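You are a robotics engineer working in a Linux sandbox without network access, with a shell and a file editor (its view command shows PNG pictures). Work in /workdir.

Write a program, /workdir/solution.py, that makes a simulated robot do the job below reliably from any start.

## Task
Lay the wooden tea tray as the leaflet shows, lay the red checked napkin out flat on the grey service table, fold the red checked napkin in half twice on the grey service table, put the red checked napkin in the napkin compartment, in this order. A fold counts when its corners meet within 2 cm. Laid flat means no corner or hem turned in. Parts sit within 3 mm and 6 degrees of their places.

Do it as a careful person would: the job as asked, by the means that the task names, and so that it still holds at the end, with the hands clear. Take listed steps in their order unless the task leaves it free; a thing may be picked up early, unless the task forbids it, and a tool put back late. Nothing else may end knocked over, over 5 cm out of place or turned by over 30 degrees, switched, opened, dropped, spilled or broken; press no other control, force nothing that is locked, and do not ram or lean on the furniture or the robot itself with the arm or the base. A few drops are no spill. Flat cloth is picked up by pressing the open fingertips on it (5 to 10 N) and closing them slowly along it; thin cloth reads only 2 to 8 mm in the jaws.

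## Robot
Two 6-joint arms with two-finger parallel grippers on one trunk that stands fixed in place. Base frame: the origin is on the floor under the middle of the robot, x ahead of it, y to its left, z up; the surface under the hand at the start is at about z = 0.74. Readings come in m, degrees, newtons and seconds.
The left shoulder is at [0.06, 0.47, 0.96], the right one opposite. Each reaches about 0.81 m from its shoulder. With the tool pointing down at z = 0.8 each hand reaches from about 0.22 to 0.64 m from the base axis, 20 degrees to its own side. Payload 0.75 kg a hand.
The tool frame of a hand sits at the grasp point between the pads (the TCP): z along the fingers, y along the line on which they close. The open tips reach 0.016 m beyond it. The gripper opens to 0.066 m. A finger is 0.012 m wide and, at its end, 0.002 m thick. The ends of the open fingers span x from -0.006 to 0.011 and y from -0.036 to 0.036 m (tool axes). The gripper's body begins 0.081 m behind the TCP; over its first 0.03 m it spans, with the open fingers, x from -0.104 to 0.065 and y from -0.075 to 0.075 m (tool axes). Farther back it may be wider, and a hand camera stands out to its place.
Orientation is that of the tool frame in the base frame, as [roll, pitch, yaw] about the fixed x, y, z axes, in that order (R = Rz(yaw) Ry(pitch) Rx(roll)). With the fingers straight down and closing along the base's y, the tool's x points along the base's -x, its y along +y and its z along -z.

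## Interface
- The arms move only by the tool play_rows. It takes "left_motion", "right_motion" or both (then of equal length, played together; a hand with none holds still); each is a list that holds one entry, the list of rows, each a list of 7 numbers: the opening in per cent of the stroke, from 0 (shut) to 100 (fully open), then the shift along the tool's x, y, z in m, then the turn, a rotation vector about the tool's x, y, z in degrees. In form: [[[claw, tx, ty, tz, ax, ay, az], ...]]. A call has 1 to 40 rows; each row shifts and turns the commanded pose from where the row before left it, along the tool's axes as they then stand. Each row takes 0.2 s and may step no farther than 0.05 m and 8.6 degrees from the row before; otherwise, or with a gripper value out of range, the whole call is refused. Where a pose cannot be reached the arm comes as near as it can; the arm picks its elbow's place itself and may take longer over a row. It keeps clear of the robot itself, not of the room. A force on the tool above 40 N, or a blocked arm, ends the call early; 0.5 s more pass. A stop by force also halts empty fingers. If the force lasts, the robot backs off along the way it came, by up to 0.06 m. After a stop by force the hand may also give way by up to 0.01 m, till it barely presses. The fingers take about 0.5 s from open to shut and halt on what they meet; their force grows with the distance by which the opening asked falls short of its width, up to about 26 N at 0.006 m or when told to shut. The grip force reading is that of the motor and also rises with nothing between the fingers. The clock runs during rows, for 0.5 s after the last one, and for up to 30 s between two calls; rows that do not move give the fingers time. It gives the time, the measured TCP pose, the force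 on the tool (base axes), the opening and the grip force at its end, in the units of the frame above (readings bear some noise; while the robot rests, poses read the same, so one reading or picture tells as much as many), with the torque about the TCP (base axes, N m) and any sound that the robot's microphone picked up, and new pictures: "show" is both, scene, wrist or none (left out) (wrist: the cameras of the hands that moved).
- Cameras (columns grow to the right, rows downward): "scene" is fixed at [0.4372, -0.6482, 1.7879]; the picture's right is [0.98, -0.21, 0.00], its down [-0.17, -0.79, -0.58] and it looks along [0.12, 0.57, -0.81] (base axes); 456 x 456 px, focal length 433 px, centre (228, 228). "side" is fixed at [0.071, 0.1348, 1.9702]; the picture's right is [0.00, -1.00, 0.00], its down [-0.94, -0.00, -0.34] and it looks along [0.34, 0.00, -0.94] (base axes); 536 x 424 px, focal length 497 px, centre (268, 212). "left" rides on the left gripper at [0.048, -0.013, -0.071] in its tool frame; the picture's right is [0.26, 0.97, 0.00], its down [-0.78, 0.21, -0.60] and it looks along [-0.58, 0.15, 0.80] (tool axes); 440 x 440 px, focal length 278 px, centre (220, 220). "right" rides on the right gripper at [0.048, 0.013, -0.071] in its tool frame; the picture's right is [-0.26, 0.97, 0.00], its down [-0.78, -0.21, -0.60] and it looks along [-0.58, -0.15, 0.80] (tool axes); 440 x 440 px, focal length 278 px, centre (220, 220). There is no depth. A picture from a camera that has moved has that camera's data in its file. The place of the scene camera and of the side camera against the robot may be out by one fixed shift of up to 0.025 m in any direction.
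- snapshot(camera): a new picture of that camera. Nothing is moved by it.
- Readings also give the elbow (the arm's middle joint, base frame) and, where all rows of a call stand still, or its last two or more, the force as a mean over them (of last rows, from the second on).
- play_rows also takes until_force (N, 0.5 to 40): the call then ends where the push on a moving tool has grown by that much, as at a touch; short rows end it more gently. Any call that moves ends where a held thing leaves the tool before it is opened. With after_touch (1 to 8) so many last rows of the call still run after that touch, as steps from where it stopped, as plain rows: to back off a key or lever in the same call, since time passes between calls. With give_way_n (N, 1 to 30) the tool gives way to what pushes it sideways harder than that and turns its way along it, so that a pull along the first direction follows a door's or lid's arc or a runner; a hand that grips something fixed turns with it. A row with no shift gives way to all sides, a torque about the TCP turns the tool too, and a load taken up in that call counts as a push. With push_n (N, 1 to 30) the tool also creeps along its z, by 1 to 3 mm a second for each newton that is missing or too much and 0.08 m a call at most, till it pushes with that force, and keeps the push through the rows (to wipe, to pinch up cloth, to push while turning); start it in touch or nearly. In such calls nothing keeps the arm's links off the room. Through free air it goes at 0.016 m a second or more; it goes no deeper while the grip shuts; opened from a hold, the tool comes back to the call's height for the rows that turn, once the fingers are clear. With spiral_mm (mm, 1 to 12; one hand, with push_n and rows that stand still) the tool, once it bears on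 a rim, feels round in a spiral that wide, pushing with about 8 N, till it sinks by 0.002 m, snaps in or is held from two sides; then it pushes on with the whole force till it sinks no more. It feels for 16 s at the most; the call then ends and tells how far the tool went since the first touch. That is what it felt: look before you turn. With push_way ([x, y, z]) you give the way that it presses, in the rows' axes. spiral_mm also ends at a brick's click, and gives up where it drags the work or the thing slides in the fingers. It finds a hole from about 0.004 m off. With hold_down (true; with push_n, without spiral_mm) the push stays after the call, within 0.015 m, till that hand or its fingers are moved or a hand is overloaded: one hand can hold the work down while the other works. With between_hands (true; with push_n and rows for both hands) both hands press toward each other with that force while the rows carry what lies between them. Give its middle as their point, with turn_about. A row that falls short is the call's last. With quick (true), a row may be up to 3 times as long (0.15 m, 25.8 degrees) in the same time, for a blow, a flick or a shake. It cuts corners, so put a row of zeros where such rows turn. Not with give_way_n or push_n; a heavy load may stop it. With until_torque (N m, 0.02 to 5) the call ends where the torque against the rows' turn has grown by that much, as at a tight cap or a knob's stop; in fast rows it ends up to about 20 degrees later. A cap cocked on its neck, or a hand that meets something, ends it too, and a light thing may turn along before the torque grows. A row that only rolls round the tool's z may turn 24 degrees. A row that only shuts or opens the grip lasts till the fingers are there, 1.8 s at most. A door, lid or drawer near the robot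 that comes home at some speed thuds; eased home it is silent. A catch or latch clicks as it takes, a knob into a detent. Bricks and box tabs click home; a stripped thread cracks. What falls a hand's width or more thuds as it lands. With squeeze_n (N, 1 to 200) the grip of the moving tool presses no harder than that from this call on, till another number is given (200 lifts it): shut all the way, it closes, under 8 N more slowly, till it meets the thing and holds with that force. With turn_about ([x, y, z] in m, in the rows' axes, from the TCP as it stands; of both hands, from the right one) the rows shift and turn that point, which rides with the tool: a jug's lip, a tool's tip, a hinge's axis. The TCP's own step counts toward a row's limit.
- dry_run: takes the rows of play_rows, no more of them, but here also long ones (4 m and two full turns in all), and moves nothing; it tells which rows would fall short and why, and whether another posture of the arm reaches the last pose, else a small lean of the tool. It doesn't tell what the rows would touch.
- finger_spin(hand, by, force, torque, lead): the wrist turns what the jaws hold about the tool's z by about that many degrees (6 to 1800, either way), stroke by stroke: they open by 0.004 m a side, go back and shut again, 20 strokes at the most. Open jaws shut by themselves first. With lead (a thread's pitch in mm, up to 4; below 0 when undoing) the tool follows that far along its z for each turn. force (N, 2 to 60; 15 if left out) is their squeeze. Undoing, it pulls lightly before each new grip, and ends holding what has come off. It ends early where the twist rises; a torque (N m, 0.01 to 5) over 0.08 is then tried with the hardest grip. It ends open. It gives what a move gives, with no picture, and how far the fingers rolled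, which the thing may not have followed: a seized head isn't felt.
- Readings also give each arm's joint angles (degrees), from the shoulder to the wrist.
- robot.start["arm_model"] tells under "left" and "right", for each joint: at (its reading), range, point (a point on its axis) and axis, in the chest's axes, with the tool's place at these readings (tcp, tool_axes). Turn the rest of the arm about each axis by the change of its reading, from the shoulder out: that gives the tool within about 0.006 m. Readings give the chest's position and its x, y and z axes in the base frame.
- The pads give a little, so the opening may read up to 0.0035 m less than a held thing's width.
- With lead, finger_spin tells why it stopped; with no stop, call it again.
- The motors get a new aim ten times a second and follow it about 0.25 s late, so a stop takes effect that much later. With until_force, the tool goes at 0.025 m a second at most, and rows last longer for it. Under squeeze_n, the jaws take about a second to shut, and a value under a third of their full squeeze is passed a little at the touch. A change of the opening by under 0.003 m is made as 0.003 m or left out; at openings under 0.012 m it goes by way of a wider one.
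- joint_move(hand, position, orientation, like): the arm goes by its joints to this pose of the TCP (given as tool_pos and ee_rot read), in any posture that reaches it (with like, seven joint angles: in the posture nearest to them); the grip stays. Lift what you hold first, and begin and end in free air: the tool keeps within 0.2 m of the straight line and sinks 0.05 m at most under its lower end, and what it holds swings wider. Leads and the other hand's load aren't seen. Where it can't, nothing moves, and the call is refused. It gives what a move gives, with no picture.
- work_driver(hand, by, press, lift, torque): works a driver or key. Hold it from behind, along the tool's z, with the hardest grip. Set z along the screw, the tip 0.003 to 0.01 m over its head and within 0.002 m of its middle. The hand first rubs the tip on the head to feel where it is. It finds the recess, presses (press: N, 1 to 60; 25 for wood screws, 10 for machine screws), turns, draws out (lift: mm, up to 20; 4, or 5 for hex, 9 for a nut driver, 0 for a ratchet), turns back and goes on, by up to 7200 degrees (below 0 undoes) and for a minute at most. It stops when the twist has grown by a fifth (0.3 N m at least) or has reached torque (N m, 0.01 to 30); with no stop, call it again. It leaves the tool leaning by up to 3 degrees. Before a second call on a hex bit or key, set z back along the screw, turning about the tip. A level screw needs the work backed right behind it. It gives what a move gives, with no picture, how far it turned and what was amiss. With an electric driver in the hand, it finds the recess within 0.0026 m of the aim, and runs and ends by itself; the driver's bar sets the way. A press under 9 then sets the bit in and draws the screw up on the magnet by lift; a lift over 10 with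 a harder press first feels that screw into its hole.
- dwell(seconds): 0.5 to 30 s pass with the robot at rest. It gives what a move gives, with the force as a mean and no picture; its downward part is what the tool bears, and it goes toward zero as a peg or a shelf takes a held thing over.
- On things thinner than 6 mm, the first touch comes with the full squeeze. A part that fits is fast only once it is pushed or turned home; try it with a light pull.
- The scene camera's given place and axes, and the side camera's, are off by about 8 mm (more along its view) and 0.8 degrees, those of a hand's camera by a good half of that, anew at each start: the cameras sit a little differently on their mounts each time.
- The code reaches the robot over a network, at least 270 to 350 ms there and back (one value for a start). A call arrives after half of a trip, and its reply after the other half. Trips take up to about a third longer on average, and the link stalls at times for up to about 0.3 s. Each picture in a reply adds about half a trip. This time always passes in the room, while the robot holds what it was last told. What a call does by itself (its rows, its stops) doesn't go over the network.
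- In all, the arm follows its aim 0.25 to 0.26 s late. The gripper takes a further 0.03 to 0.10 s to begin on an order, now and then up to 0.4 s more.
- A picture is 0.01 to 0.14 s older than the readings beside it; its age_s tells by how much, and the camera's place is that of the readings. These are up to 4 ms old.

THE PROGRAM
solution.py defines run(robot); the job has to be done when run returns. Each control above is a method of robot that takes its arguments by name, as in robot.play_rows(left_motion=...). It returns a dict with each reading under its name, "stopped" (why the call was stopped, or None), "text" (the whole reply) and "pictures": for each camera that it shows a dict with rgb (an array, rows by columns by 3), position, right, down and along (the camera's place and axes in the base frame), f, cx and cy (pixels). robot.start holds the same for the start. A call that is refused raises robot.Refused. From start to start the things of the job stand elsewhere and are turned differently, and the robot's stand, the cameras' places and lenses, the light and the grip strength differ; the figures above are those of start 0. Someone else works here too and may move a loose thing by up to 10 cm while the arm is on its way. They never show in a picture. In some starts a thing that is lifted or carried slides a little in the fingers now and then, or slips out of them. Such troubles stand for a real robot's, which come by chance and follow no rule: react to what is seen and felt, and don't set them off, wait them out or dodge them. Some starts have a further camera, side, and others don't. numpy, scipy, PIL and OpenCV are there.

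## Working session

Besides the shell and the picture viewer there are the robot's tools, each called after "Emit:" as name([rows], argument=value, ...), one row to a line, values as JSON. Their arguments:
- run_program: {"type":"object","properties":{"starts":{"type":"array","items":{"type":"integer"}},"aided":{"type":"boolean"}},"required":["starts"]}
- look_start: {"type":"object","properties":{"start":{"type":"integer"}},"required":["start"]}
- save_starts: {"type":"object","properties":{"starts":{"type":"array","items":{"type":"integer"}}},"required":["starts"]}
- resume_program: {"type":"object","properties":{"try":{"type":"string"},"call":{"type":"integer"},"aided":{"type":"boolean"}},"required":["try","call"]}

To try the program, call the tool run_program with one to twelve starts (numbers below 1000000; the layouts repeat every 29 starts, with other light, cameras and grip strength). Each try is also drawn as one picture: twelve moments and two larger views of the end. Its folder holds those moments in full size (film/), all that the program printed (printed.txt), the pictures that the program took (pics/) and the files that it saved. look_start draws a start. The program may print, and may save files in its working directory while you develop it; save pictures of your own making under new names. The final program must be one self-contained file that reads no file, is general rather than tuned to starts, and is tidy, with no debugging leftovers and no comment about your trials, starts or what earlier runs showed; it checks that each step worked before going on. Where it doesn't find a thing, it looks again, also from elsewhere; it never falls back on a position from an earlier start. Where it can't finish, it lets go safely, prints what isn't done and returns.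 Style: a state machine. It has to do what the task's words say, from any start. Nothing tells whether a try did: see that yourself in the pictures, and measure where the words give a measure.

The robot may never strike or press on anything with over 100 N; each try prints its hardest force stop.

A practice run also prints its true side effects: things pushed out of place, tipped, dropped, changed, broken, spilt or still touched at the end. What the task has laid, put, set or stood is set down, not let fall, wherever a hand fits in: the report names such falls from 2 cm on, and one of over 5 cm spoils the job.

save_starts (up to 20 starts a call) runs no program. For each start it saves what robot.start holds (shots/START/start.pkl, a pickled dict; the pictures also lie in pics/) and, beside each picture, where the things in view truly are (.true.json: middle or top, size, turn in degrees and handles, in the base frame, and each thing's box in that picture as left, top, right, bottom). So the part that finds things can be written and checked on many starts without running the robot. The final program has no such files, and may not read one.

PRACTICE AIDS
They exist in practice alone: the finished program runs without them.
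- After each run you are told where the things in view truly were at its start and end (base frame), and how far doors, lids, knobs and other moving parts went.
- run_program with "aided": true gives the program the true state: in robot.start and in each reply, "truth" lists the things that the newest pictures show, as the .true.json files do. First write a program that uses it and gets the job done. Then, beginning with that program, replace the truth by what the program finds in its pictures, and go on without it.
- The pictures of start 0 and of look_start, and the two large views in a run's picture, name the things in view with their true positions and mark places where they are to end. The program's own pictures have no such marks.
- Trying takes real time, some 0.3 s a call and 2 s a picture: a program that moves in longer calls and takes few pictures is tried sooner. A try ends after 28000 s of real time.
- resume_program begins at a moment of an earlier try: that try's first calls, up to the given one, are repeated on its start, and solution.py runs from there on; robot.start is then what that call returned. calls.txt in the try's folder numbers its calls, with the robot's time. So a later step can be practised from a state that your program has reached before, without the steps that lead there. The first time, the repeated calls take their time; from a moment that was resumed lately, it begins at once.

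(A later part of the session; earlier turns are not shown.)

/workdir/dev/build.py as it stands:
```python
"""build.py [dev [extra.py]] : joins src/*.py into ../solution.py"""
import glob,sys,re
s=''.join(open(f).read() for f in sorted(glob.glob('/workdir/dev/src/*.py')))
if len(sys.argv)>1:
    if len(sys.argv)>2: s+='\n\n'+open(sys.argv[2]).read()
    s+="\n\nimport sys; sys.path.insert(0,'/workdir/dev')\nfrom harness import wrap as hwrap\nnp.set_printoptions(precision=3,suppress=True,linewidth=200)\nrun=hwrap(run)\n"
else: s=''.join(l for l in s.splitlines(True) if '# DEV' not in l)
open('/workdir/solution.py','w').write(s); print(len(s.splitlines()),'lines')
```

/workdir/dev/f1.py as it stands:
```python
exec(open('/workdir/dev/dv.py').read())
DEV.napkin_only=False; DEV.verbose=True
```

Emit:
run_program(starts=[215,216,217,218,219,220,221,222,223,224,225,226], aided=false)

```text
start 215: the program ran to its end; ended at 636 s after 284 calls; force stops 0; side effects: none; picture: runs/039_start215/film.png
truly, at the start (base frame, m): small steel teapot middle [0.331, 0.482, 0.78], turned 155.0 degrees; tea infuser middle [0.491, 0.341, 0.764], turned 35.0 degrees; teapot lid middle [0.369, 0.279, 0.755], turned -64.0 degrees; clay cup middle [0.28, 0.373, 0.771], turned -2.0 degrees; red checked napkin middle [0.395, 0.083, 0.74], its own corners [[0.233, 0.255, 0.741], [0.226, -0.068, 0.741], [0.548, -0.082, 0.741], [0.556, 0.241, 0.741]], 100% lying open; grey service table top [0.52, 0.09, 0.74], turned -90.0 degrees; napkin compartment top [0.319, -0.255, 0.746], turned -90.0 degrees; wooden tea tray middle [0.388, -0.255, 0.753], turned -90.0 degrees; tea tray leaflet middle [0.727, -0.086, 0.873], turned -83.0 degrees
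truly, at the end (base frame, m): small steel teapot middle [0.492, -0.294, 0.788], turned -90.0 degrees; tea infuser middle [0.492, -0.291, 0.797], turned -43.0 degrees; teapot lid middle [0.493, -0.29, 0.829], turned -134.0 degrees; clay cup middle [0.491, -0.182, 0.779], turned -42.0 degrees; red checked napkin middle [0.321, -0.259, 0.749], its own corners [[0.404, -0.179, 0.747], [0.389, -0.18, 0.75], [0.389, -0.179, 0.749], [0.395, -0.178, 0.748]], 27% lying open; grey service table top [0.52, 0.09, 0.74], turned -90.0 degrees; napkin compartment top [0.319, -0.255, 0.746], turned -90.0 degrees; wooden tea tray middle [0.388, -0.255, 0.753], turned -90.0 degrees
hand_over: the infuser is not in the hand (None)
Done.

start 216: the program ran to its end; ended at 683 s after 318 calls; force stops 0; side effects: none; picture: runs/039_start216/film.png
truly, at the start (base frame, m): small steel teapot middle [0.623, 0.293, 0.78], turned 59.0 degrees; tea infuser middle [0.477, 0.291, 0.764], turned 32.0 degrees; teapot lid middle [0.391, 0.471, 0.755], turned -51.0 degrees; clay cup middle [0.252, 0.272, 0.771], turned -36.0 degrees; red checked napkin middle [0.444, 0.046, 0.74], its own corners [[0.248, 0.178, 0.741], [0.311, -0.138, 0.741], [0.629, -0.081, 0.741], [0.566, 0.236, 0.741]], 100% lying open; grey service table top [0.52, 0.04, 0.74], turned -90.0 degrees; napkin compartment top [0.319, -0.305, 0.746], turned -90.0 degrees; wooden tea tray middle [0.388, -0.305, 0.753], turned -90.0 degrees
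truly, at the end (base frame, m): small steel teapot middle [0.49, -0.344, 0.788], turned -89.0 degrees; tea infuser middle [0.49, -0.342, 0.797], turned -48.0 degrees; teapot lid middle [0.49, -0.342, 0.829], turned -150.0 degrees; clay cup middle [0.491, -0.232, 0.779], turned -66.0 degrees; red checked napkin middle [0.325, -0.311, 0.751], its own corners [[0.404, -0.233, 0.747], [0.394, -0.239, 0.75], [0.4, -0.236, 0.749], [0.397, -0.233, 0.748]], 25% lying open; grey service table top [0.52, 0.04, 0.74], turned -90.0 degrees; napkin compartment top [0.319, -0.305, 0.746], turned -90.0 degrees; wooden tea tray middle [0.388, -0.305, 0.753], turned -90.0 degrees
Done.

start 217: the program ran to its end; ended at 653 s after 281 calls; force stops 0; side effects: none; picture: runs/039_start217/film.png
truly, at the start (base frame, m): small steel teapot middle [0.459, 0.448, 0.78], turned -82.0 degrees; tea infuser middle [0.294, 0.391, 0.764], turned 102.0 degrees; teapot lid middle [0.433, 0.311, 0.755], turned 35.0 degrees; clay cup middle [0.323, 0.486, 0.771], turned -23.0 degrees; red checked napkin middle [0.386, 0.087, 0.74], its own corners [[0.193, 0.219, 0.729], [0.252, -0.097, 0.741], [0.57, -0.041, 0.741], [0.509, 0.276, 0.741]], 100% lying open; grey service table top [0.57, 0.09, 0.74], turned -90.0 degrees; napkin compartment top [0.369, -0.255, 0.746], turned -90.0 degrees; wooden tea tray middle [0.438, -0.255, 0.753], turned -90.0 degrees; tea tray leaflet middle [0.756, -0.062, 0.873], turned -95.0 degrees
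truly, at the end (base frame, m): small steel teapot middle [0.539, -0.293, 0.788], turned -90.0 degrees; tea infuser middle [0.54, -0.289, 0.797], turned 33.0 degrees; teapot lid middle [0.539, -0.289, 0.829], turned -45.0 degrees; clay cup middle [0.541, -0.18, 0.779], turned -106.0 degrees; red checked napkin middle [0.369, -0.247, 0.749], its own corners [[0.455, -0.17, 0.747], [0.424, -0.17, 0.75], [0.434, -0.161, 0.748], [0.441, -0.162, 0.747]], 28% lying open; grey service table top [0.57, 0.09, 0.74], turned -90.0 degrees; napkin compartment top [0.369, -0.255, 0.746], turned -90.0 degrees; wooden tea tray middle [0.438, -0.255, 0.753], turned -90.0 degrees
Done.

start 218: the program ran to its end; ended at 632 s after 280 calls; force stops 0; side effects: none; picture: runs/039_start218/film.png
truly, at the start (base frame, m): small steel teapot middle [0.591, 0.38, 0.78], turned -140.0 degrees; tea infuser middle [0.345, 0.328, 0.764], turned -103.0 degrees; teapot lid middle [0.457, 0.404, 0.755], turned -177.0 degrees; clay cup middle [0.439, 0.546, 0.771], turned 44.0 degrees; red checked napkin middle [0.467, 0.069, 0.74], its own corners [[0.267, 0.196, 0.741], [0.339, -0.119, 0.741], [0.655, -0.053, 0.746], [0.583, 0.262, 0.741]], 100% lying open; grey service table top [0.57, 0.09, 0.74], turned -90.0 degrees; napkin compartment top [0.369, -0.255, 0.746], turned -90.0 degrees; wooden tea tray middle [0.438, -0.255, 0.753], turned -90.0 degrees
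truly, at the end (base frame, m): small steel teapot middle [0.541, -0.293, 0.788], turned -90.0 degrees; tea infuser middle [0.542, -0.29, 0.797], turned -172.0 degrees; teapot lid middle [0.541, -0.29, 0.829], turned 93.0 degrees; clay cup middle [0.541, -0.182, 0.779], turned 16.0 degrees; red checked napkin middle [0.371, -0.252, 0.75], its own corners [[0.459, -0.179, 0.747], [0.433, -0.176, 0.75], [0.436, -0.171, 0.748], [0.449, -0.175, 0.747]], 27% lying open; grey service table top [0.57, 0.09, 0.74], turned -90.0 degrees; napkin compartment top [0.369, -0.255, 0.746], turned -90.0 degrees; wooden tea tray middle [0.438, -0.255, 0.753], turned -90.0 degrees
Done.

start 219: the program ran to its end; ended at 597 s after 266 calls; force stops 0; side effects: none; picture: runs/039_start219/film.png
truly, at the start (base frame, m): small steel teapot middle [0.455, 0.462, 0.78], turned 22.0 degrees; tea infuser middle [0.442, 0.28, 0.764], turned -171.0 degrees; teapot lid middle [0.23, 0.309, 0.755], turned -72.0 degrees; clay cup middle [0.353, 0.308, 0.771], turned -106.0 degrees; red checked napkin middle [0.442, 0.073, 0.74], its own corners [[0.253, 0.215, 0.741], [0.3, -0.104, 0.741], [0.62, -0.064, 0.741], [0.573, 0.256, 0.741]], 100% lying open; grey service table top [0.52, 0.04, 0.74], turned -90.0 degrees; napkin compartment top [0.319, -0.305, 0.746], turned -90.0 degrees; wooden tea tray middle [0.388, -0.305, 0.753], turned -90.0 degrees
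truly, at the end (base frame, m): small steel teapot middle [0.491, -0.343, 0.788], turned -89.0 degrees; tea infuser middle [0.49, -0.341, 0.797], turned 135.0 degrees; teapot lid middle [0.49, -0.341, 0.829], turned -131.0 degrees; clay cup middle [0.491, -0.232, 0.779], turned -156.0 degrees; red checked napkin middle [0.327, -0.309, 0.749], its own corners [[0.411, -0.231, 0.747], [0.4, -0.235, 0.75], [0.402, -0.234, 0.749], [0.403, -0.231, 0.748]], 26% lying open; grey service table top [0.52, 0.04, 0.74], turned -90.0 degrees; napkin compartment top [0.319, -0.305, 0.746], turned -90.0 degrees; wooden tea tray middle [0.388, -0.305, 0.753], turned -90.0 degrees
Done.

start 220: the program ran to its end; ended at 727 s after 310 calls; force stops 0; side effects: none; picture: runs/039_start220/film.png
truly, at the start (base frame, m): small steel teapot middle [0.604, 0.325, 0.78], turned -82.0 degrees; tea infuser middle [0.387, 0.353, 0.764], turned -89.0 degrees; teapot lid middle [0.368, 0.518, 0.755], turned 15.0 degrees; clay cup middle [0.497, 0.596, 0.771], turned 27.0 degrees; red checked napkin middle [0.412, 0.103, 0.74], its own corners [[0.209, 0.225, 0.74], [0.289, -0.088, 0.741], [0.604, -0.014, 0.741], [0.523, 0.299, 0.741]], 100% lying open; grey service table top [0.57, 0.09, 0.74], turned -90.0 degrees; napkin compartment top [0.369, -0.255, 0.746], turned -90.0 degrees; wooden tea tray middle [0.438, -0.255, 0.753], turned -90.0 degrees
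truly, at the end (base frame, m): small steel teapot middle [0.542, -0.294, 0.788], turned -90.0 degrees; tea infuser middle [0.542, -0.291, 0.797], turned -172.0 degrees; teapot lid middle [0.543, -0.291, 0.829], turned -96.0 degrees; clay cup middle [0.54, -0.182, 0.779], turned 7.0 degrees; red checked napkin middle [0.369, -0.262, 0.751], its own corners [[0.442, -0.19, 0.747], [0.44, -0.187, 0.749], [0.451, -0.189, 0.749], [0.446, -0.189, 0.748]], 26% lying open; grey service table top [0.57, 0.09, 0.74], turned -90.0 degrees; napkin compartment top [0.369, -0.255, 0.746], turned -90.0 degrees; wooden tea tray middle [0.438, -0.255, 0.753], turned -90.0 degrees
hand_over: the infuser is not in the hand (stopped in row 9 (left hand): the held thing left the tool; the commanded pose is now the measured one)
Done.

start 221: the program ran to its end; ended at 807 s after 364 calls; force stops 0; side effects: none; picture: runs/039_start221/film.png
truly, at the start (base frame, m): small steel teapot middle [0.497, 0.481, 0.78], turned 83.0 degrees; tea infuser middle [0.475, 0.278, 0.764], turned 87.0 degrees; teapot lid middle [0.439, 0.614, 0.755], turned -130.0 degrees; clay cup middle [0.295, 0.311, 0.771], turned -60.0 degrees; red checked napkin middle [0.394, 0.062, 0.74], its own corners [[0.315, 0.284, 0.741], [0.189, -0.007, 0.715], [0.465, -0.132, 0.771], [0.604, 0.142, 0.741]], 100% lying open; grey service table top [0.57, 0.09, 0.74], turned -90.0 degrees; napkin compartment top [0.369, -0.255, 0.746], turned -90.0 degrees; wooden tea tray middle [0.438, -0.255, 0.753], turned -90.0 degrees
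truly, at the end (base frame, m): small steel teapot middle [0.542, -0.292, 0.788], turned -87.0 degrees; tea infuser middle [0.542, -0.29, 0.797], turned 7.0 degrees; teapot lid middle [0.542, -0.289, 0.829], turned 175.0 degrees; clay cup middle [0.541, -0.182, 0.779], turned -110.0 degrees; red checked napkin middle [0.363, -0.268, 0.751], its own corners [[0.441, -0.192, 0.747], [0.429, -0.191, 0.75], [0.435, -0.186, 0.749], [0.431, -0.189, 0.748]], 25% lying open; grey service table top [0.57, 0.09, 0.74], turned -90.0 degrees; napkin compartment top [0.369, -0.255, 0.746], turned -90.0 degrees; wooden tea tray middle [0.438, -0.255, 0.753], turned -90.0 degrees
hand_over: the lid is not in the hand (None)
hand_over: the lid is not in the hand (stopped in row 7 (left hand): the held thing left the tool; the commanded pose is now the measured one)
hand_over: the lid is not in the hand (stopped in row 4 (left hand): the held thing left the tool; the commanded pose is now the measured one)
Done.

start 222: the program ran to its end; ended at 704 s after 339 calls; force stops 0; side effects: none; picture: runs/039_start222/film.png
truly, at the start (base frame, m): small steel teapot middle [0.494, 0.3, 0.78], turned 102.0 degrees; tea infuser middle [0.303, 0.369, 0.764], turned -129.0 degrees; teapot lid middle [0.369, 0.233, 0.755], turned -118.0 degrees; clay cup middle [0.473, 0.531, 0.771], turned 20.0 degrees; red checked napkin middle [0.452, 0.025, 0.74], its own corners [[0.277, 0.184, 0.741], [0.295, -0.139, 0.741], [0.618, -0.128, 0.741], [0.6, 0.195, 0.741]], 100% lying open; grey service table top [0.57, 0.04, 0.74], turned -90.0 degrees; napkin compartment top [0.369, -0.305, 0.746], turned -90.0 degrees; wooden tea tray middle [0.438, -0.305, 0.753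], turned -90.0 degrees
truly, at the end (base frame, m): small steel teapot middle [0.542, -0.344, 0.788], turned -89.0 degrees; tea infuser middle [0.542, -0.341, 0.797], turned 153.0 degrees; teapot lid middle [0.542, -0.341, 0.829], turned -177.0 degrees; clay cup middle [0.541, -0.23, 0.779], turned -30.0 degrees; red checked napkin middle [0.368, -0.311, 0.752], its own corners [[0.439, -0.227, 0.747], [0.427, -0.231, 0.75], [0.435, -0.227, 0.748], [0.434, -0.226, 0.747]], 26% lying open; grey service table top [0.57, 0.04, 0.74], turned -90.0 degrees; napkin compartment top [0.369, -0.305, 0.746], turned -90.0 degrees; wooden tea tray middle [0.438, -0.305, 0.753], turned -90.0 degrees
Done.

start 223: the program ran to its end; ended at 740 s after 340 calls; force stops 0; side effects: none; picture: runs/039_start223/film.png
truly, at the start (base frame, m): small steel teapot middle [0.459, 0.215, 0.78], turned 3.0 degrees; tea infuser middle [0.386, 0.431, 0.764], turned -5.0 degrees; teapot lid middle [0.298, 0.382, 0.755], turned -87.0 degrees; clay cup middle [0.388, 0.331, 0.771], turned 57.0 degrees; red checked napkin middle [0.396, 0.002, 0.74], its own corners [[0.203, 0.14, 0.741], [0.258, -0.179, 0.741], [0.578, -0.131, 0.741], [0.523, 0.188, 0.741]], 100% lying open; grey service table top [0.52, 0.04, 0.74], turned -90.0 degrees; napkin compartment top [0.319, -0.305, 0.746], turned -90.0 degrees; wooden tea tray middle [0.388, -0.305, 0.753], turned -90.0 degrees
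truly, at the end (base frame, m): small steel teapot middle [0.491, -0.344, 0.788], turned -90.0 degrees; tea infuser middle [0.493, -0.341, 0.797], turned -95.0 degrees; teapot lid middle [0.492, -0.341, 0.829], turned -166.0 degrees; clay cup middle [0.49, -0.232, 0.779], turned 8.0 degrees; red checked napkin middle [0.32, -0.313, 0.752], its own corners [[0.398, -0.242, 0.747], [0.392, -0.241, 0.75], [0.399, -0.237, 0.748], [0.395, -0.237, 0.747]], 26% lying open; grey service table top [0.52, 0.04, 0.74], turned -90.0 degrees; napkin compartment top [0.319, -0.305, 0.746], turned -90.0 degrees; wooden tea tray middle [0.388, -0.305, 0.753], turned -90.0 degrees
fold_once: a pinch hasn't taken the napkin as it should
Done.

start 224: the program ran to its end; ended at 707 s after 327 calls; force stops 0; side effects: none; picture: runs/039_start224/film.png
truly, at the start (base frame, m): small steel teapot middle [0.551, 0.509, 0.78], turned -7.0 degrees; tea infuser middle [0.471, 0.34, 0.764], turned 47.0 degrees; teapot lid middle [0.632, 0.29, 0.755], turned 68.0 degrees; clay cup middle [0.289, 0.48, 0.771], turned 123.0 degrees; red checked napkin middle [0.452, 0.127, 0.74], its own corners [[0.279, 0.287, 0.741], [0.294, -0.035, 0.741], [0.617, -0.027, 0.741], [0.602, 0.296, 0.741]], 100% lying open; grey service table top [0.57, 0.09, 0.74], turned -90.0 degrees; napkin compartment top [0.369, -0.255, 0.746], turned -90.0 degrees; wooden tea tray middle [0.438, -0.255, 0.753], turned -90.0 degrees
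truly, at the end (base frame, m): small steel teapot middle [0.542, -0.294, 0.788], turned -88.0 degrees; tea infuser middle [0.542, -0.292, 0.797], turned -26.0 degrees; teapot lid middle [0.541, -0.292, 0.829], turned -12.0 degrees; clay cup middle [0.542, -0.181, 0.779], turned 62.0 degrees; red checked napkin middle [0.37, -0.253, 0.75], its own corners [[0.457, -0.174, 0.747], [0.435, -0.188, 0.75], [0.438, -0.171, 0.749], [0.447, -0.174, 0.748]], 26% lying open; grey service table top [0.57, 0.09, 0.74], turned -90.0 degrees; napkin compartment top [0.369, -0.255, 0.746], turned -90.0 degrees; wooden tea tray middle [0.438, -0.255, 0.753], turned -90.0 degrees
Done.

start 225: the program ran to its end; ended at 686 s after 315 calls; force stops 0; side effects: none; picture: runs/039_start225/film.png
truly, at the start (base frame, m): small steel teapot middle [0.684, 0.429, 0.78], turned -37.0 degrees; tea infuser middle [0.368, 0.281, 0.764], turned 69.0 degrees; teapot lid middle [0.535, 0.402, 0.755], turned -135.0 degrees; clay cup middle [0.379, 0.424, 0.771], turned 13.0 degrees; red checked napkin middle [0.406, 0.08, 0.74], its own corners [[0.249, 0.257, 0.741], [0.233, -0.066, 0.741], [0.555, -0.089, 0.741], [0.571, 0.233, 0.741]], 100% lying open; grey service table top [0.57, 0.09, 0.74], turned -90.0 degrees; napkin compartment top [0.369, -0.255, 0.746], turned -90.0 degrees; wooden tea tray middle [0.438, -0.255, 0.753], turned -90.0 degrees; tea tray leaflet middle [0.741, -0.134, 0.873], turned -87.0 degrees
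truly, at the end (base frame, m): small steel teapot middle [0.541, -0.293, 0.788], turned -91.0 degrees; tea infuser middle [0.542, -0.289, 0.797], turned 12.0 degrees; teapot lid middle [0.541, -0.29, 0.829], turned 142.0 degrees; clay cup middle [0.541, -0.18, 0.779], turned -50.0 degrees; red checked napkin middle [0.381, -0.254, 0.75], its own corners [[0.463, -0.179, 0.747], [0.45, -0.177, 0.75], [0.452, -0.176, 0.749], [0.457, -0.175, 0.747]], 27% lying open; grey service table top [0.57, 0.09, 0.74], turned -90.0 degrees; napkin compartment top [0.369, -0.255, 0.746], turned -90.0 degrees; wooden tea tray middle [0.438, -0.255, 0.753], turned -90.0 degrees
hand_over: the teapot is not in the hand (None)
Done.

start 226: the program ran to its end; ended at 666 s after 288 calls; force stops 0; side effects: none; picture: runs/039_start226/film.png
truly, at the start (base frame, m): small steel teapot middle [0.445, 0.402, 0.78], turned -125.0 degrees; tea infuser middle [0.394, 0.237, 0.764], turned -134.0 degrees; teapot lid middle [0.241, 0.289, 0.755], turned -92.0 degrees; clay cup middle [0.257, 0.398, 0.771], turned 9.0 degrees; red checked napkin middle [0.368, 0.018, 0.74], its own corners [[0.228, 0.208, 0.741], [0.182, -0.112, 0.741], [0.501, -0.164, 0.741], [0.546, 0.156, 0.741]], 100% lying open; grey service table top [0.52, 0.04, 0.74], turned -90.0 degrees; napkin compartment top [0.319, -0.305, 0.746], turned -90.0 degrees; wooden tea tray middle [0.388, -0.305, 0.753], turned -90.0 degrees; tea tray leaflet middle [0.743, -0.15, 0.873], turned -90.0 degrees
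truly, at the end (base frame, m): small steel teapot middle [0.492, -0.344, 0.788], turned -88.0 degrees; tea infuser middle [0.492, -0.342, 0.797], turned 153.0 degrees; teapot lid middle [0.492, -0.341, 0.829], turned -152.0 degrees; clay cup middle [0.491, -0.23, 0.779], turned -56.0 degrees; red checked napkin middle [0.328, -0.311, 0.752], its own corners [[0.404, -0.237, 0.747], [0.398, -0.235, 0.75], [0.401, -0.234, 0.748], [0.401, -0.232, 0.747]], 25% lying open; grey service table top [0.52, 0.04, 0.74], turned -90.0 degrees; napkin compartment top [0.319, -0.305, 0.746], turned -90.0 degrees; wooden tea tray middle [0.388, -0.305, 0.753], turned -90.0 degrees
place_part: the teapot is not in the hand (stopped in row 11 (right hand): the held thing left the tool; the commanded pose is now the measured one)
hand_over: the cup is not in the hand (stopped in row 5 (left hand): the held thing left the tool; the commanded pose is now the measured one)
Done.
```

```bash
cd /workdir/dev; cp ../solution.py old/solution_039.py; python3 build.py dev f1.py
```

```text
2002 lines
```

Emit:
run_program(starts=[217,218,224,221,215,227,228,229,230,231], aided=true)

```text
start 217: the program ran to its end; ended at 596 s after 258 calls; force stops 0; side effects: none; picture: runs/040_start217/film.png
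truly, at the start (base frame, m): small steel teapot middle [0.459, 0.448, 0.78], turned -82.0 degrees; tea infuser middle [0.294, 0.391, 0.764], turned 102.0 degrees; teapot lid middle [0.433, 0.311, 0.755], turned 35.0 degrees; clay cup middle [0.323, 0.486, 0.771], turned -23.0 degrees; red checked napkin middle [0.386, 0.087, 0.74], its own corners [[0.193, 0.219, 0.729], [0.252, -0.097, 0.741], [0.57, -0.041, 0.741], [0.509, 0.276, 0.741]], 100% lying open; grey service table top [0.57, 0.09, 0.74], turned -90.0 degrees; napkin compartment top [0.369, -0.255, 0.746], turned -90.0 degrees; wooden tea tray middle [0.438, -0.255, 0.753], turned -90.0 degrees; tea tray leaflet middle [0.756, -0.062, 0.873], turned -95.0 degrees
truly, at the end (base frame, m): small steel teapot middle [0.54, -0.294, 0.788], turned -89.0 degrees; tea infuser middle [0.541, -0.291, 0.797], turned 36.0 degrees; teapot lid middle [0.541, -0.291, 0.829], turned -42.0 degrees; clay cup middle [0.541, -0.18, 0.779], turned -108.0 degrees; red checked napkin middle [0.369, -0.26, 0.75], its own corners [[0.445, -0.189, 0.747], [0.447, -0.189, 0.749], [0.451, -0.184, 0.748], [0.444, -0.183, 0.747]], 27% lying open; grey service table top [0.57, 0.09, 0.74], turned -90.0 degrees; napkin compartment top [0.369, -0.255, 0.746], turned -90.0 degrees; wooden tea tray middle [0.438, -0.255, 0.753], turned -90.0 degrees
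Done. | real 1125

start 218: the program ran to its end; ended at 682 s after 309 calls; force stops 0; side effects: none; picture: runs/040_start218/film.png
truly, at the start (base frame, m): small steel teapot middle [0.591, 0.38, 0.78], turned -140.0 degrees; tea infuser middle [0.345, 0.328, 0.764], turned -103.0 degrees; teapot lid middle [0.457, 0.404, 0.755], turned -177.0 degrees; clay cup middle [0.439, 0.546, 0.771], turned 44.0 degrees; red checked napkin middle [0.467, 0.069, 0.74], its own corners [[0.267, 0.196, 0.741], [0.339, -0.119, 0.741], [0.655, -0.053, 0.746], [0.583, 0.262, 0.741]], 100% lying open; grey service table top [0.57, 0.09, 0.74], turned -90.0 degrees; napkin compartment top [0.369, -0.255, 0.746], turned -90.0 degrees; wooden tea tray middle [0.438, -0.255, 0.753], turned -90.0 degrees
truly, at the end (base frame, m): small steel teapot middle [0.541, -0.294, 0.788], turned -88.0 degrees; tea infuser middle [0.541, -0.292, 0.797], turned -172.0 degrees; teapot lid middle [0.542, -0.291, 0.829], turned 94.0 degrees; clay cup middle [0.54, -0.181, 0.779], turned 15.0 degrees; red checked napkin middle [0.367, -0.261, 0.75], its own corners [[0.445, -0.185, 0.747], [0.433, -0.189, 0.75], [0.437, -0.179, 0.748], [0.438, -0.179, 0.747]], 25% lying open; grey service table top [0.57, 0.09, 0.74], turned -90.0 degrees; napkin compartment top [0.369, -0.255, 0.746], turned -90.0 degrees; wooden tea tray middle [0.438, -0.255, 0.753], turned -90.0 degrees
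Done. | real 1245

start 224: the program ran to its end; ended at 644 s after 291 calls; force stops 0; side effects: none; picture: runs/040_start224/film.png
truly, at the start (base frame, m): small steel teapot middle [0.551, 0.509, 0.78], turned -7.0 degrees; tea infuser middle [0.471, 0.34, 0.764], turned 47.0 degrees; teapot lid middle [0.632, 0.29, 0.755], turned 68.0 degrees; clay cup middle [0.289, 0.48, 0.771], turned 123.0 degrees; red checked napkin middle [0.452, 0.127, 0.74], its own corners [[0.279, 0.287, 0.741], [0.294, -0.035, 0.741], [0.617, -0.027, 0.741], [0.602, 0.296, 0.741]], 100% lying open; grey service table top [0.57, 0.09, 0.74], turned -90.0 degrees; napkin compartment top [0.369, -0.255, 0.746], turned -90.0 degrees; wooden tea tray middle [0.438, -0.255, 0.753], turned -90.0 degrees
truly, at the end (base frame, m): small steel teapot middle [0.542, -0.296, 0.788], turned -89.0 degrees; tea infuser middle [0.542, -0.292, 0.797], turned -32.0 degrees; teapot lid middle [0.543, -0.292, 0.829], turned -11.0 degrees; clay cup middle [0.54, -0.181, 0.779], turned 53.0 degrees; red checked napkin middle [0.369, -0.27, 0.751], its own corners [[0.451, -0.194, 0.747], [0.435, -0.196, 0.75], [0.447, -0.191, 0.749], [0.441, -0.195, 0.748]], 26% lying open; grey service table top [0.57, 0.09, 0.74], turned -90.0 degrees; napkin compartment top [0.369, -0.255, 0.746], turned -90.0 degrees; wooden tea tray middle [0.438, -0.255, 0.753], turned -90.0 degrees
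Done. | real 1168

start 221: the program ran to its end; ended at 762 s after 338 calls; force stops 0; side effects: none; picture: runs/040_start221/film.png
truly, at the start (base frame, m): small steel teapot middle [0.497, 0.481, 0.78], turned 83.0 degrees; tea infuser middle [0.475, 0.278, 0.764], turned 87.0 degrees; teapot lid middle [0.439, 0.614, 0.755], turned -130.0 degrees; clay cup middle [0.295, 0.311, 0.771], turned -60.0 degrees; red checked napkin middle [0.394, 0.062, 0.74], its own corners [[0.315, 0.284, 0.741], [0.189, -0.007, 0.715], [0.465, -0.132, 0.771], [0.604, 0.142, 0.741]], 100% lying open; grey service table top [0.57, 0.09, 0.74], turned -90.0 degrees; napkin compartment top [0.369, -0.255, 0.746], turned -90.0 degrees; wooden tea tray middle [0.438, -0.255, 0.753], turned -90.0 degrees
truly, at the end (base frame, m): small steel teapot middle [0.541, -0.294, 0.788], turned -92.0 degrees; tea infuser middle [0.541, -0.291, 0.797], turned 6.0 degrees; teapot lid middle [0.542, -0.291, 0.829], turned 180.0 degrees; clay cup middle [0.541, -0.181, 0.779], turned -93.0 degrees; red checked napkin middle [0.374, -0.259, 0.749], its own corners [[0.461, -0.183, 0.747], [0.444, -0.182, 0.75], [0.444, -0.183, 0.749], [0.451, -0.184, 0.748]], 27% lying open; grey service table top [0.57, 0.09, 0.74], turned -90.0 degrees; napkin compartment top [0.369, -0.255, 0.746], turned -90.0 degrees; wooden tea tray middle [0.438, -0.255, 0.753], turned -90.0 degrees
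Done. | real 1344

start 215: the program ran to its end; ended at 612 s after 278 calls; force stops 0; side effects: none; picture: runs/040_start215/film.png
truly, at the start (base frame, m): small steel teapot middle [0.331, 0.482, 0.78], turned 155.0 degrees; tea infuser middle [0.491, 0.341, 0.764], turned 35.0 degrees; teapot lid middle [0.369, 0.279, 0.755], turned -64.0 degrees; clay cup middle [0.28, 0.373, 0.771], turned -2.0 degrees; red checked napkin middle [0.395, 0.083, 0.74], its own corners [[0.233, 0.255, 0.741], [0.226, -0.068, 0.741], [0.548, -0.082, 0.741], [0.556, 0.241, 0.741]], 100% lying open; grey service table top [0.52, 0.09, 0.74], turned -90.0 degrees; napkin compartment top [0.319, -0.255, 0.746], turned -90.0 degrees; wooden tea tray middle [0.388, -0.255, 0.753], turned -90.0 degrees; tea tray leaflet middle [0.727, -0.086, 0.873], turned -83.0 degrees
truly, at the end (base frame, m): small steel teapot middle [0.492, -0.294, 0.788], turned -91.0 degrees; tea infuser middle [0.492, -0.291, 0.797], turned -49.0 degrees; teapot lid middle [0.492, -0.291, 0.829], turned -133.0 degrees; clay cup middle [0.49, -0.181, 0.779], turned -53.0 degrees; red checked napkin middle [0.32, -0.266, 0.751], its own corners [[0.395, -0.19, 0.747], [0.39, -0.191, 0.749], [0.394, -0.19, 0.748], [0.393, -0.187, 0.747]], 25% lying open; grey service table top [0.52, 0.09, 0.74], turned -90.0 degrees; napkin compartment top [0.319, -0.255, 0.746], turned -90.0 degrees; wooden tea tray middle [0.388, -0.255, 0.753], turned -90.0 degrees
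Done. | real 1141

start 227: the program ran to its end; ended at 662 s after 294 calls; force stops 0; side effects: none; picture: runs/040_start227/film.png
truly, at the start (base frame, m): small steel teapot middle [0.588, 0.442, 0.78], turned 53.0 degrees; tea infuser middle [0.51, 0.288, 0.764], turned 6.0 degrees; teapot lid middle [0.339, 0.27, 0.755], turned -105.0 degrees; clay cup middle [0.45, 0.42, 0.771], turned -104.0 degrees; red checked napkin middle [0.435, 0.051, 0.741], its own corners [[0.327, 0.257, 0.755], [0.231, -0.048, 0.741], [0.538, -0.149, 0.741], [0.632, 0.16, 0.741]], 100% lying open; grey service table top [0.52, 0.04, 0.74], turned -90.0 degrees; napkin compartment top [0.319, -0.305, 0.746], turned -90.0 degrees; wooden tea tray middle [0.388, -0.305, 0.753], turned -90.0 degrees; tea tray leaflet middle [0.697, -0.17, 0.873], turned -91.0 degrees
truly, at the end (base frame, m): small steel teapot middle [0.492, -0.343, 0.788], turned -92.0 degrees; tea infuser middle [0.493, -0.34, 0.797], turned -71.0 degrees; teapot lid middle [0.492, -0.34, 0.829], turned -165.0 degrees; clay cup middle [0.493, -0.231, 0.779], turned -163.0 degrees; red checked napkin middle [0.325, -0.306, 0.751], its own corners [[0.393, -0.232, 0.747], [0.395, -0.234, 0.75], [0.401, -0.229, 0.749], [0.4, -0.228, 0.748]], 27% lying open; grey service table top [0.52, 0.04, 0.74], turned -90.0 degrees; napkin compartment top [0.319, -0.305, 0.746], turned -90.0 degrees; wooden tea tray middle [0.388, -0.305, 0.753], turned -90.0 degrees
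Done. | real 1144

start 228: the program ran to its end; ended at 693 s after 321 calls; force stops 0; side effects: none; picture: runs/040_start228/film.png
truly, at the start (base frame, m): small steel teapot middle [0.621, 0.435, 0.78], turned 65.0 degrees; tea infuser middle [0.486, 0.323, 0.764], turned 172.0 degrees; teapot lid middle [0.316, 0.312, 0.755], turned 99.0 degrees; clay cup middle [0.493, 0.578, 0.771], turned -99.0 degrees; red checked napkin middle [0.468, 0.088, 0.74], its own corners [[0.337, 0.285, 0.741], [0.276, -0.032, 0.741], [0.592, -0.1, 0.741], [0.653, 0.217, 0.741]], 100% lying open; grey service table top [0.57, 0.09, 0.74], turned -90.0 degrees; napkin compartment top [0.369, -0.255, 0.746], turned -90.0 degrees; wooden tea tray middle [0.438, -0.255, 0.753], turned -90.0 degrees
truly, at the end (base frame, m): small steel teapot middle [0.542, -0.294, 0.788], turned -89.0 degrees; tea infuser middle [0.541, -0.291, 0.797], turned 90.0 degrees; teapot lid middle [0.541, -0.291, 0.829], turned 28.0 degrees; clay cup middle [0.54, -0.181, 0.779], turned -120.0 degrees; red checked napkin middle [0.376, -0.259, 0.75], its own corners [[0.459, -0.188, 0.747], [0.45, -0.194, 0.75], [0.456, -0.185, 0.749], [0.454, -0.183, 0.747]], 26% lying open; grey service table top [0.57, 0.09, 0.74], turned -90.0 degrees; napkin compartment top [0.369, -0.255, 0.746], turned -90.0 degrees; wooden tea tray middle [0.438, -0.255, 0.753], turned -90.0 degrees
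Done. | real 1210

start 229: the program ran to its end; ended at 815 s after 339 calls; force stops 0; side effects: none; picture: runs/040_start229/film.png
truly, at the start (base frame, m): small steel teapot middle [0.636, 0.304, 0.78], turned -27.0 degrees; tea infuser middle [0.452, 0.38, 0.764], turned -48.0 degrees; teapot lid middle [0.402, 0.245, 0.755], turned 105.0 degrees; clay cup middle [0.494, 0.513, 0.771], turned -38.0 degrees; red checked napkin middle [0.466, 0.053, 0.741], its own corners [[0.382, 0.26, 0.777], [0.255, -0.024, 0.74], [0.547, -0.157, 0.741], [0.673, 0.141, 0.741]], 100% lying open; grey service table top [0.62, 0.04, 0.74], turned -90.0 degrees; napkin compartment top [0.419, -0.305, 0.746], turned -90.0 degrees; wooden tea tray middle [0.488, -0.305, 0.753], turned -90.0 degrees
truly, at the end (base frame, m): small steel teapot middle [0.591, -0.343, 0.788], turned -90.0 degrees; tea infuser middle [0.59, -0.342, 0.797], turned -129.0 degrees; teapot lid middle [0.406, 0.255, 0.755], turned 106.0 degrees; clay cup middle [0.592, -0.231, 0.779], turned -93.0 degrees; red checked napkin middle [0.414, -0.318, 0.751], its own corners [[0.486, -0.237, 0.747], [0.474, -0.236, 0.75], [0.478, -0.237, 0.749], [0.479, -0.234, 0.747]], 25% lying open; grey service table top [0.62, 0.04, 0.74], turned -90.0 degrees; napkin compartment top [0.419, -0.305, 0.746], turned -90.0 degrees; wooden tea tray middle [0.488, -0.305, 0.753], turned -90.0 degrees
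Done. | real 1333

start 230: the program ran to its end; ended at 729 s after 318 calls; force stops 0; side effects: none; picture: runs/040_start230/film.png
truly, at the start (base frame, m): small steel teapot middle [0.645, 0.434, 0.78], turned -173.0 degrees; tea infuser middle [0.492, 0.446, 0.764], turned -17.0 degrees; teapot lid middle [0.299, 0.42, 0.755], turned -92.0 degrees; clay cup middle [0.571, 0.315, 0.771], turned 63.0 degrees; red checked napkin middle [0.411, 0.093, 0.74], its own corners [[0.216, 0.228, 0.741], [0.276, -0.09, 0.741], [0.595, -0.036, 0.741], [0.535, 0.281, 0.741]], 100% lying open; grey service table top [0.57, 0.09, 0.74], turned -90.0 degrees; napkin compartment top [0.369, -0.255, 0.746], turned -90.0 degrees; wooden tea tray middle [0.438, -0.255, 0.753], turned -90.0 degrees
truly, at the end (base frame, m): small steel teapot middle [0.542, -0.295, 0.788], turned -88.0 degrees; tea infuser middle [0.544, -0.292, 0.797], turned -115.0 degrees; teapot lid middle [0.543, -0.292, 0.829], turned 178.0 degrees; clay cup middle [0.54, -0.181, 0.779], turned 3.0 degrees; red checked napkin middle [0.37, -0.249, 0.749], its own corners [[0.454, -0.174, 0.747], [0.435, -0.177, 0.75], [0.438, -0.165, 0.748], [0.445, -0.167, 0.747]], 28% lying open; grey service table top [0.57, 0.09, 0.74], turned -90.0 degrees; napkin compartment top [0.369, -0.255, 0.746], turned -90.0 degrees; wooden tea tray middle [0.438, -0.255, 0.753], turned -90.0 degrees
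Done. | real 1288

start 231: the program ran to its end; ended at 845 s after 356 calls; force stops 0; side effects: none; picture: runs/040_start231/film.png
truly, at the start (base frame, m): small steel teapot middle [0.592, 0.358, 0.78], turned -107.0 degrees; tea infuser middle [0.626, 0.217, 0.764], turned 9.0 degrees; teapot lid middle [0.415, 0.261, 0.755], turned -173.0 degrees; clay cup middle [0.378, 0.404, 0.771], turned 146.0 degrees; red checked napkin middle [0.478, 0.005, 0.74], its own corners [[0.278, 0.13, 0.741], [0.352, -0.184, 0.746], [0.668, -0.116, 0.741], [0.594, 0.198, 0.741]], 100% lying open; grey service table top [0.62, 0.04, 0.74], turned -90.0 degrees; napkin compartment top [0.419, -0.305, 0.746], turned -90.0 degrees; wooden tea tray middle [0.488, -0.305, 0.753], turned -90.0 degrees
truly, at the end (base frame, m): small steel teapot middle [0.592, -0.342, 0.788], turned -92.0 degrees; tea infuser middle [0.593, -0.339, 0.797], turned -69.0 degrees; teapot lid middle [0.593, -0.339, 0.829], turned 125.0 degrees; clay cup middle [0.594, -0.229, 0.779], turned 114.0 degrees; red checked napkin middle [0.423, -0.308, 0.751], its own corners [[0.503, -0.231, 0.747], [0.501, -0.253, 0.75], [0.503, -0.235, 0.749], [0.505, -0.234, 0.747]], 25% lying open; grey service table top [0.62, 0.04, 0.74], turned -90.0 degrees; napkin compartment top [0.42, -0.301, 0.746], turned -91.0 degrees; wooden tea tray middle [0.489, -0.302, 0.753], turned -91.0 degrees
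Done. | real 1431
```

```bash
cd /workdir/dev; python3 score.py 040; grep -n -v "low \|   land\|   end \|gap " ../runs/040_start229/out.txt | cut -c1-170 | sed -n 1,95p
```

```text
215 L12 pot 1.1 -1° cup 1.0 z 0,0 | F1 -6,5 | 0,5 | F2 8 > 7 > 5 | -2,4 | 5,3 | -5,-3 > -2,3 | 4,1 | -1,3 | box 3,-9 -14,-28 | st 18,-27 | drags 1 nudges 3
217 L14 pot 1.1 +1° cup 1.0 z 0,0 | F1 -10,4 | 3,4 | F2 16 > 16 > 8 | 0,9 | 6,6 | -11,-3 > -1,6 | 4,5 | -7,1 | box 2,-3 -19,-25 | st 17,-26 | drags 1 nudges 0
218 L15 pot 0.3 +2° cup 1.0 z 0,0 | F1 -10,2 | 2,6 | F2 10 > 11 > 13 | -6,7 | 4,4 | -3,-2 > -7,6 | 4,10 | 1,0 | box -5,-8 -12,-26 | st 17,-30 | drags 1 nudges 4
221 L18 pot 0.3 -2° cup 0.0 z 0,0 | F1 -9,8 | -1,5 | F2 12 > 14 > 15 > 17 | -5,6 | -1,3 | 1,-4 > -10,-1 | 0,-1 | 7,-1 | box 4,-3 -12,-31 | st 19,-25 | drags 2 nudges 3
      hand_over: the infuser is not in the hand (stopp x 1
224 L21 pot 2.5 +1° cup 1.0 z 0,0 | F1 -3,6 | 0,6 | F2 12 > 14 > 16 | -7,2 | 9,2 | -8,-9 > -10,-1 | 12,5 | -6,-4 | box 1,-13 -17,-21 | st 18,-27 | drags 1 nudges 2
227 L24 pot 1.3 -2° cup 2.0 z 0,0 | F1 -2,7 | -2,13 | F2 24 > 22 > 9 | 21,4 | 10,6 | -2,-4 > 7,4 | 6,5 | -1,1 | box 5,1 -17,-29 | st 18,-26 | drags 3 nudges 2
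228 L25 pot 1.0 +1° cup 1.0 z 0,0 | F1 -5,2 | -1,7 | F2 11 > 11 > 12 | -3,6 | 3,6 | -8,-4 > -5,5 | 6,9 | -2,2 | box 6,-4 -12,-27 | st 18,-26 | drags 1 nudges 1
229 L26 pot 0.7 +0° cup 1.0 z 0,-74 | F1 -8,5 | -3,11 | F2 10 > 10 > 12 | 2,3 | 5,8 | -6,-3 > -7,3 | 4,-1 | 1,3 | box -3,-12 -10,-27 | st 19,-24 | drags 3 nudges 1
      find_parts: the lid is not in sight x 3
230 L27 pot 1.6 +2° cup 1.0 z 0,0 | F1 -10,5 | 2,5 | F2 11 > 17 > 18 > 19 | 1,7 | 3,3 | -1,-4 > -9,7 | 3,12 | 7,-2 | box -3,6 -11,-27 | st 19,-26 | drags 1 nudges 2
      hand_over: the infuser is not in the hand (None) x 1
      hand_over: the infuser is not in the hand (stopp x 1
231 L28 pot 0.9 -1° cup 1.1 z 0,0 | F1 -10,1 | 3,1 | F2 17 > 14 > 22 | 2,1 | -1,17 | -1,-6 > 2,-3 | 2,18 | 2,1 | box 3,-8 -17,-26 | st 18,-24 | drags 6 nudges 2
      fold_once: a pinch hasn't taken the napkin as it x 1
1:STATE find_tray t 0 n 0
2:STATE find_parts t 38 n 10
3:STATE free_parts t 86 n 25
4:  saw6 c 465,55 yaw -25 size 329,333 sides 317,298,322,325 area 0.977 hid 0.01 | T c 466,53 top 38 open 1.0 sides 316,313,321,324
5:  gaps 135 145 278
6:STATE next_part t 95 n 28
7:STATE hand_over t 95 n 28
8:   near teapot 1.59 [-0.6 -0.1  0.7] cost 2.7
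9:   take [-1.8  0.4 -2.2] None
10:   held w14.6
11:   held w14.6
12:   set [-0.3  0.3  1.5] [ 0.5 -0.8  0.6]
13:STATE place_part t 129 n 44
14:   near teapot 1.46 [-0.1  0.   0.8] cost 2.5
15:   take [-1.1  0.5 -0.5] None
16:   held w14.6
17:   held w14.6
26:   set [0.3 0.7 2.9] [ 7.6  0.9 -2.6]
27:STATE check_part t 169 n 65
28:  tray 0.74 [[0.2, -0.3, 0.2], [-0.1, -0.3, 0.4]]
29:  check teapot 1.54 [-0.9  2.6] rise -0.4 twist 0.0
30:STATE nudge_pot t 171 n 66
31:   nudge [ 2.7 -0.   1.1] [ 0.31 -0.95  0.  ] 0.0196
32:STATE check_part t 182 n 74
33:  tray 0.73 [[-0.1, -0.3, 0.3], [-0.2, -0.3, 0.7]]
34:  check teapot 1.50 [-0.2 -0.2] rise -0.4 twist 1.9
35:STATE next_part t 184 n 75
36:STATE hand_over t 184 n 75
37:   near infuser 1.72 [-0.6 -0.1 -0.1] cost 1.0
38:   take [ 0.5 -0.6  0.2] None
39:   held w56.3 0.79 0.89 [-1.2  0.   0.3] [-0.2  0.1 -0. ]
40:   held w56.3 0.89 0.89 [ 0.3 -0.4 -0.3] [-0.3 -0.2 -0. ]
41:   set [-0.  -0.1  1.3] [-3.   4.9  4. ]
42:STATE place_part t 211 n 89
43:   near infuser 1.60 [-0.3  0.3 -0.1] cost 1.8
44:   take [-0.5  0.5  0.4] None
45:   held w55.7 0.86 0.90 [ 0.7 -0.3  0.3] [-0.2 -0.6 -0. ]
46:   held w55.7 0.81 0.90 [ 0.2 -0.1 -0.1] [-0.1 -0.2  0. ]
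51:   set [-1.  -1.2 18. ] [1.7 0.6 1. ]
52:STATE check_part t 247 n 107
53:  check infuser True 1.00 [-1.1 -0.9  0.2]
54:STATE next_part t 248 n 108
55:STATE check_part t 248 n 108
56:  tray 0.73 [[0.1, -0.1, 0.2], [-0.3, -0.1, 0.5]]
57:  check filled teapot 1.34 [-0.1  0. ] rise -0.1 twist 1.6
58:STATE next_part t 250 n 109
59:STATE find_parts t 250 n 109
60:find_parts: the lid is not in sight
61:STATE check_part t 298 n 125
62:  check lid False 0.42 [-0.7 -0.8 -2.6]
63:  check lid False 0.46 [-0.9 -0.9 -1.2]
64:  check lid False 0.50 [-0.9 -1.  -3.4]
65:STATE next_part t 311 n 128
66:STATE find_parts t 311 n 128
67:find_parts: the lid is not in sight
68:STATE check_part t 359 n 144
69:  check lid False 0.44 [-0.8 -0.9 -2.1]
70:  check lid False 0.45 [-1.  -1.1 -1.6]
71:  check lid False 0.53 [-1.  -1.  -3.7]
72:STATE next_part t 373 n 147
73:STATE find_parts t 373 n 147
74:find_parts: the lid is not in sight
75:STATE check_part t 421 n 163
76:  check lid False 0.42 [-0.8 -0.7 -2.4]
77:  check lid False 0.43 [-1.1 -1.  -1.6]
78:  check lid True 0.55 [-0.9 -1.2 -3.4]
79:STATE next_part t 434 n 166
80:STATE hand_over t 434 n 166
81:   near cup 1.68 [-1.2  0.1  1.3] cost 1.0
82:   take [-0.2 -0.2  1. ] None
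83:   held w55.4 0.17 0.90 [ 1.4 -0.5 -7.2] [0. 0. 0.]
84:   held w54.9 0.87 0.85 [-0.4  0.7 -5.7] [ 0.6  0.8 -0. ]
85:   set [ 0.9 -1.9  0.7] [ 1.7 -2.   4.8]
86:STATE place_part t 464 n 180
87:   near cup 1.68 [-0.3 -0.2  1.5] cost 2.4
88:   take [-0.4  1.  -0.3] None
89:   held w55.4 0.20 0.83 [ 5.8  1.9 -9.9] [0. 0. 0.]
90:   held w55.4 0.76 0.82 [0.  0.9 0.1] [ 0.6  0.5 -0. ]
99:   set [-0.6 -1.   1.5] [-2.7 -1.1 -1.6]
100:STATE check_part t 500 n 200
101:  tray 0.59 [[-0.3, -0.0, 0.2], [-0.4, -0.0, 0.3]]
102:  check cup 1.60 [-0.1 -1.4] rise -0.2 twist 0.0
103:STATE next_part t 502 n 201
104:STATE place_part t 502 n 201
105:   near cup 1.71 [-0.6  0.3  1.4] cost 2.5
106:   take [0.9 1.3 0.1] None
107:   held w56.6 0.26 0.85 [  4.2   0.8 -10.1] [0. 0. 0.]
114:   set [ 0.3 -0.3  1.9] [2.3 0.6 0.2]
115:STATE check_part t 528 n 219
116:  tray 0.59 [[-0.4, 0.2, 0.2], [-0.5, 0.2, 0.5]]
117:  check cup 1.71 [ 0.8 -0.1] rise -0.1 twist 0.0
118:STATE next_part t 530 n 220
119:STATE recalibrate t 530 n 220
120:STATE check_flat t 530 n 220
121:  saw10 c 466,53 yaw -24 size 330,329 sides 319,292,324,323 area 0.974 hid 0.03 | T c 466,53 top 38 open 1.0 sides 316,313,321,324
```

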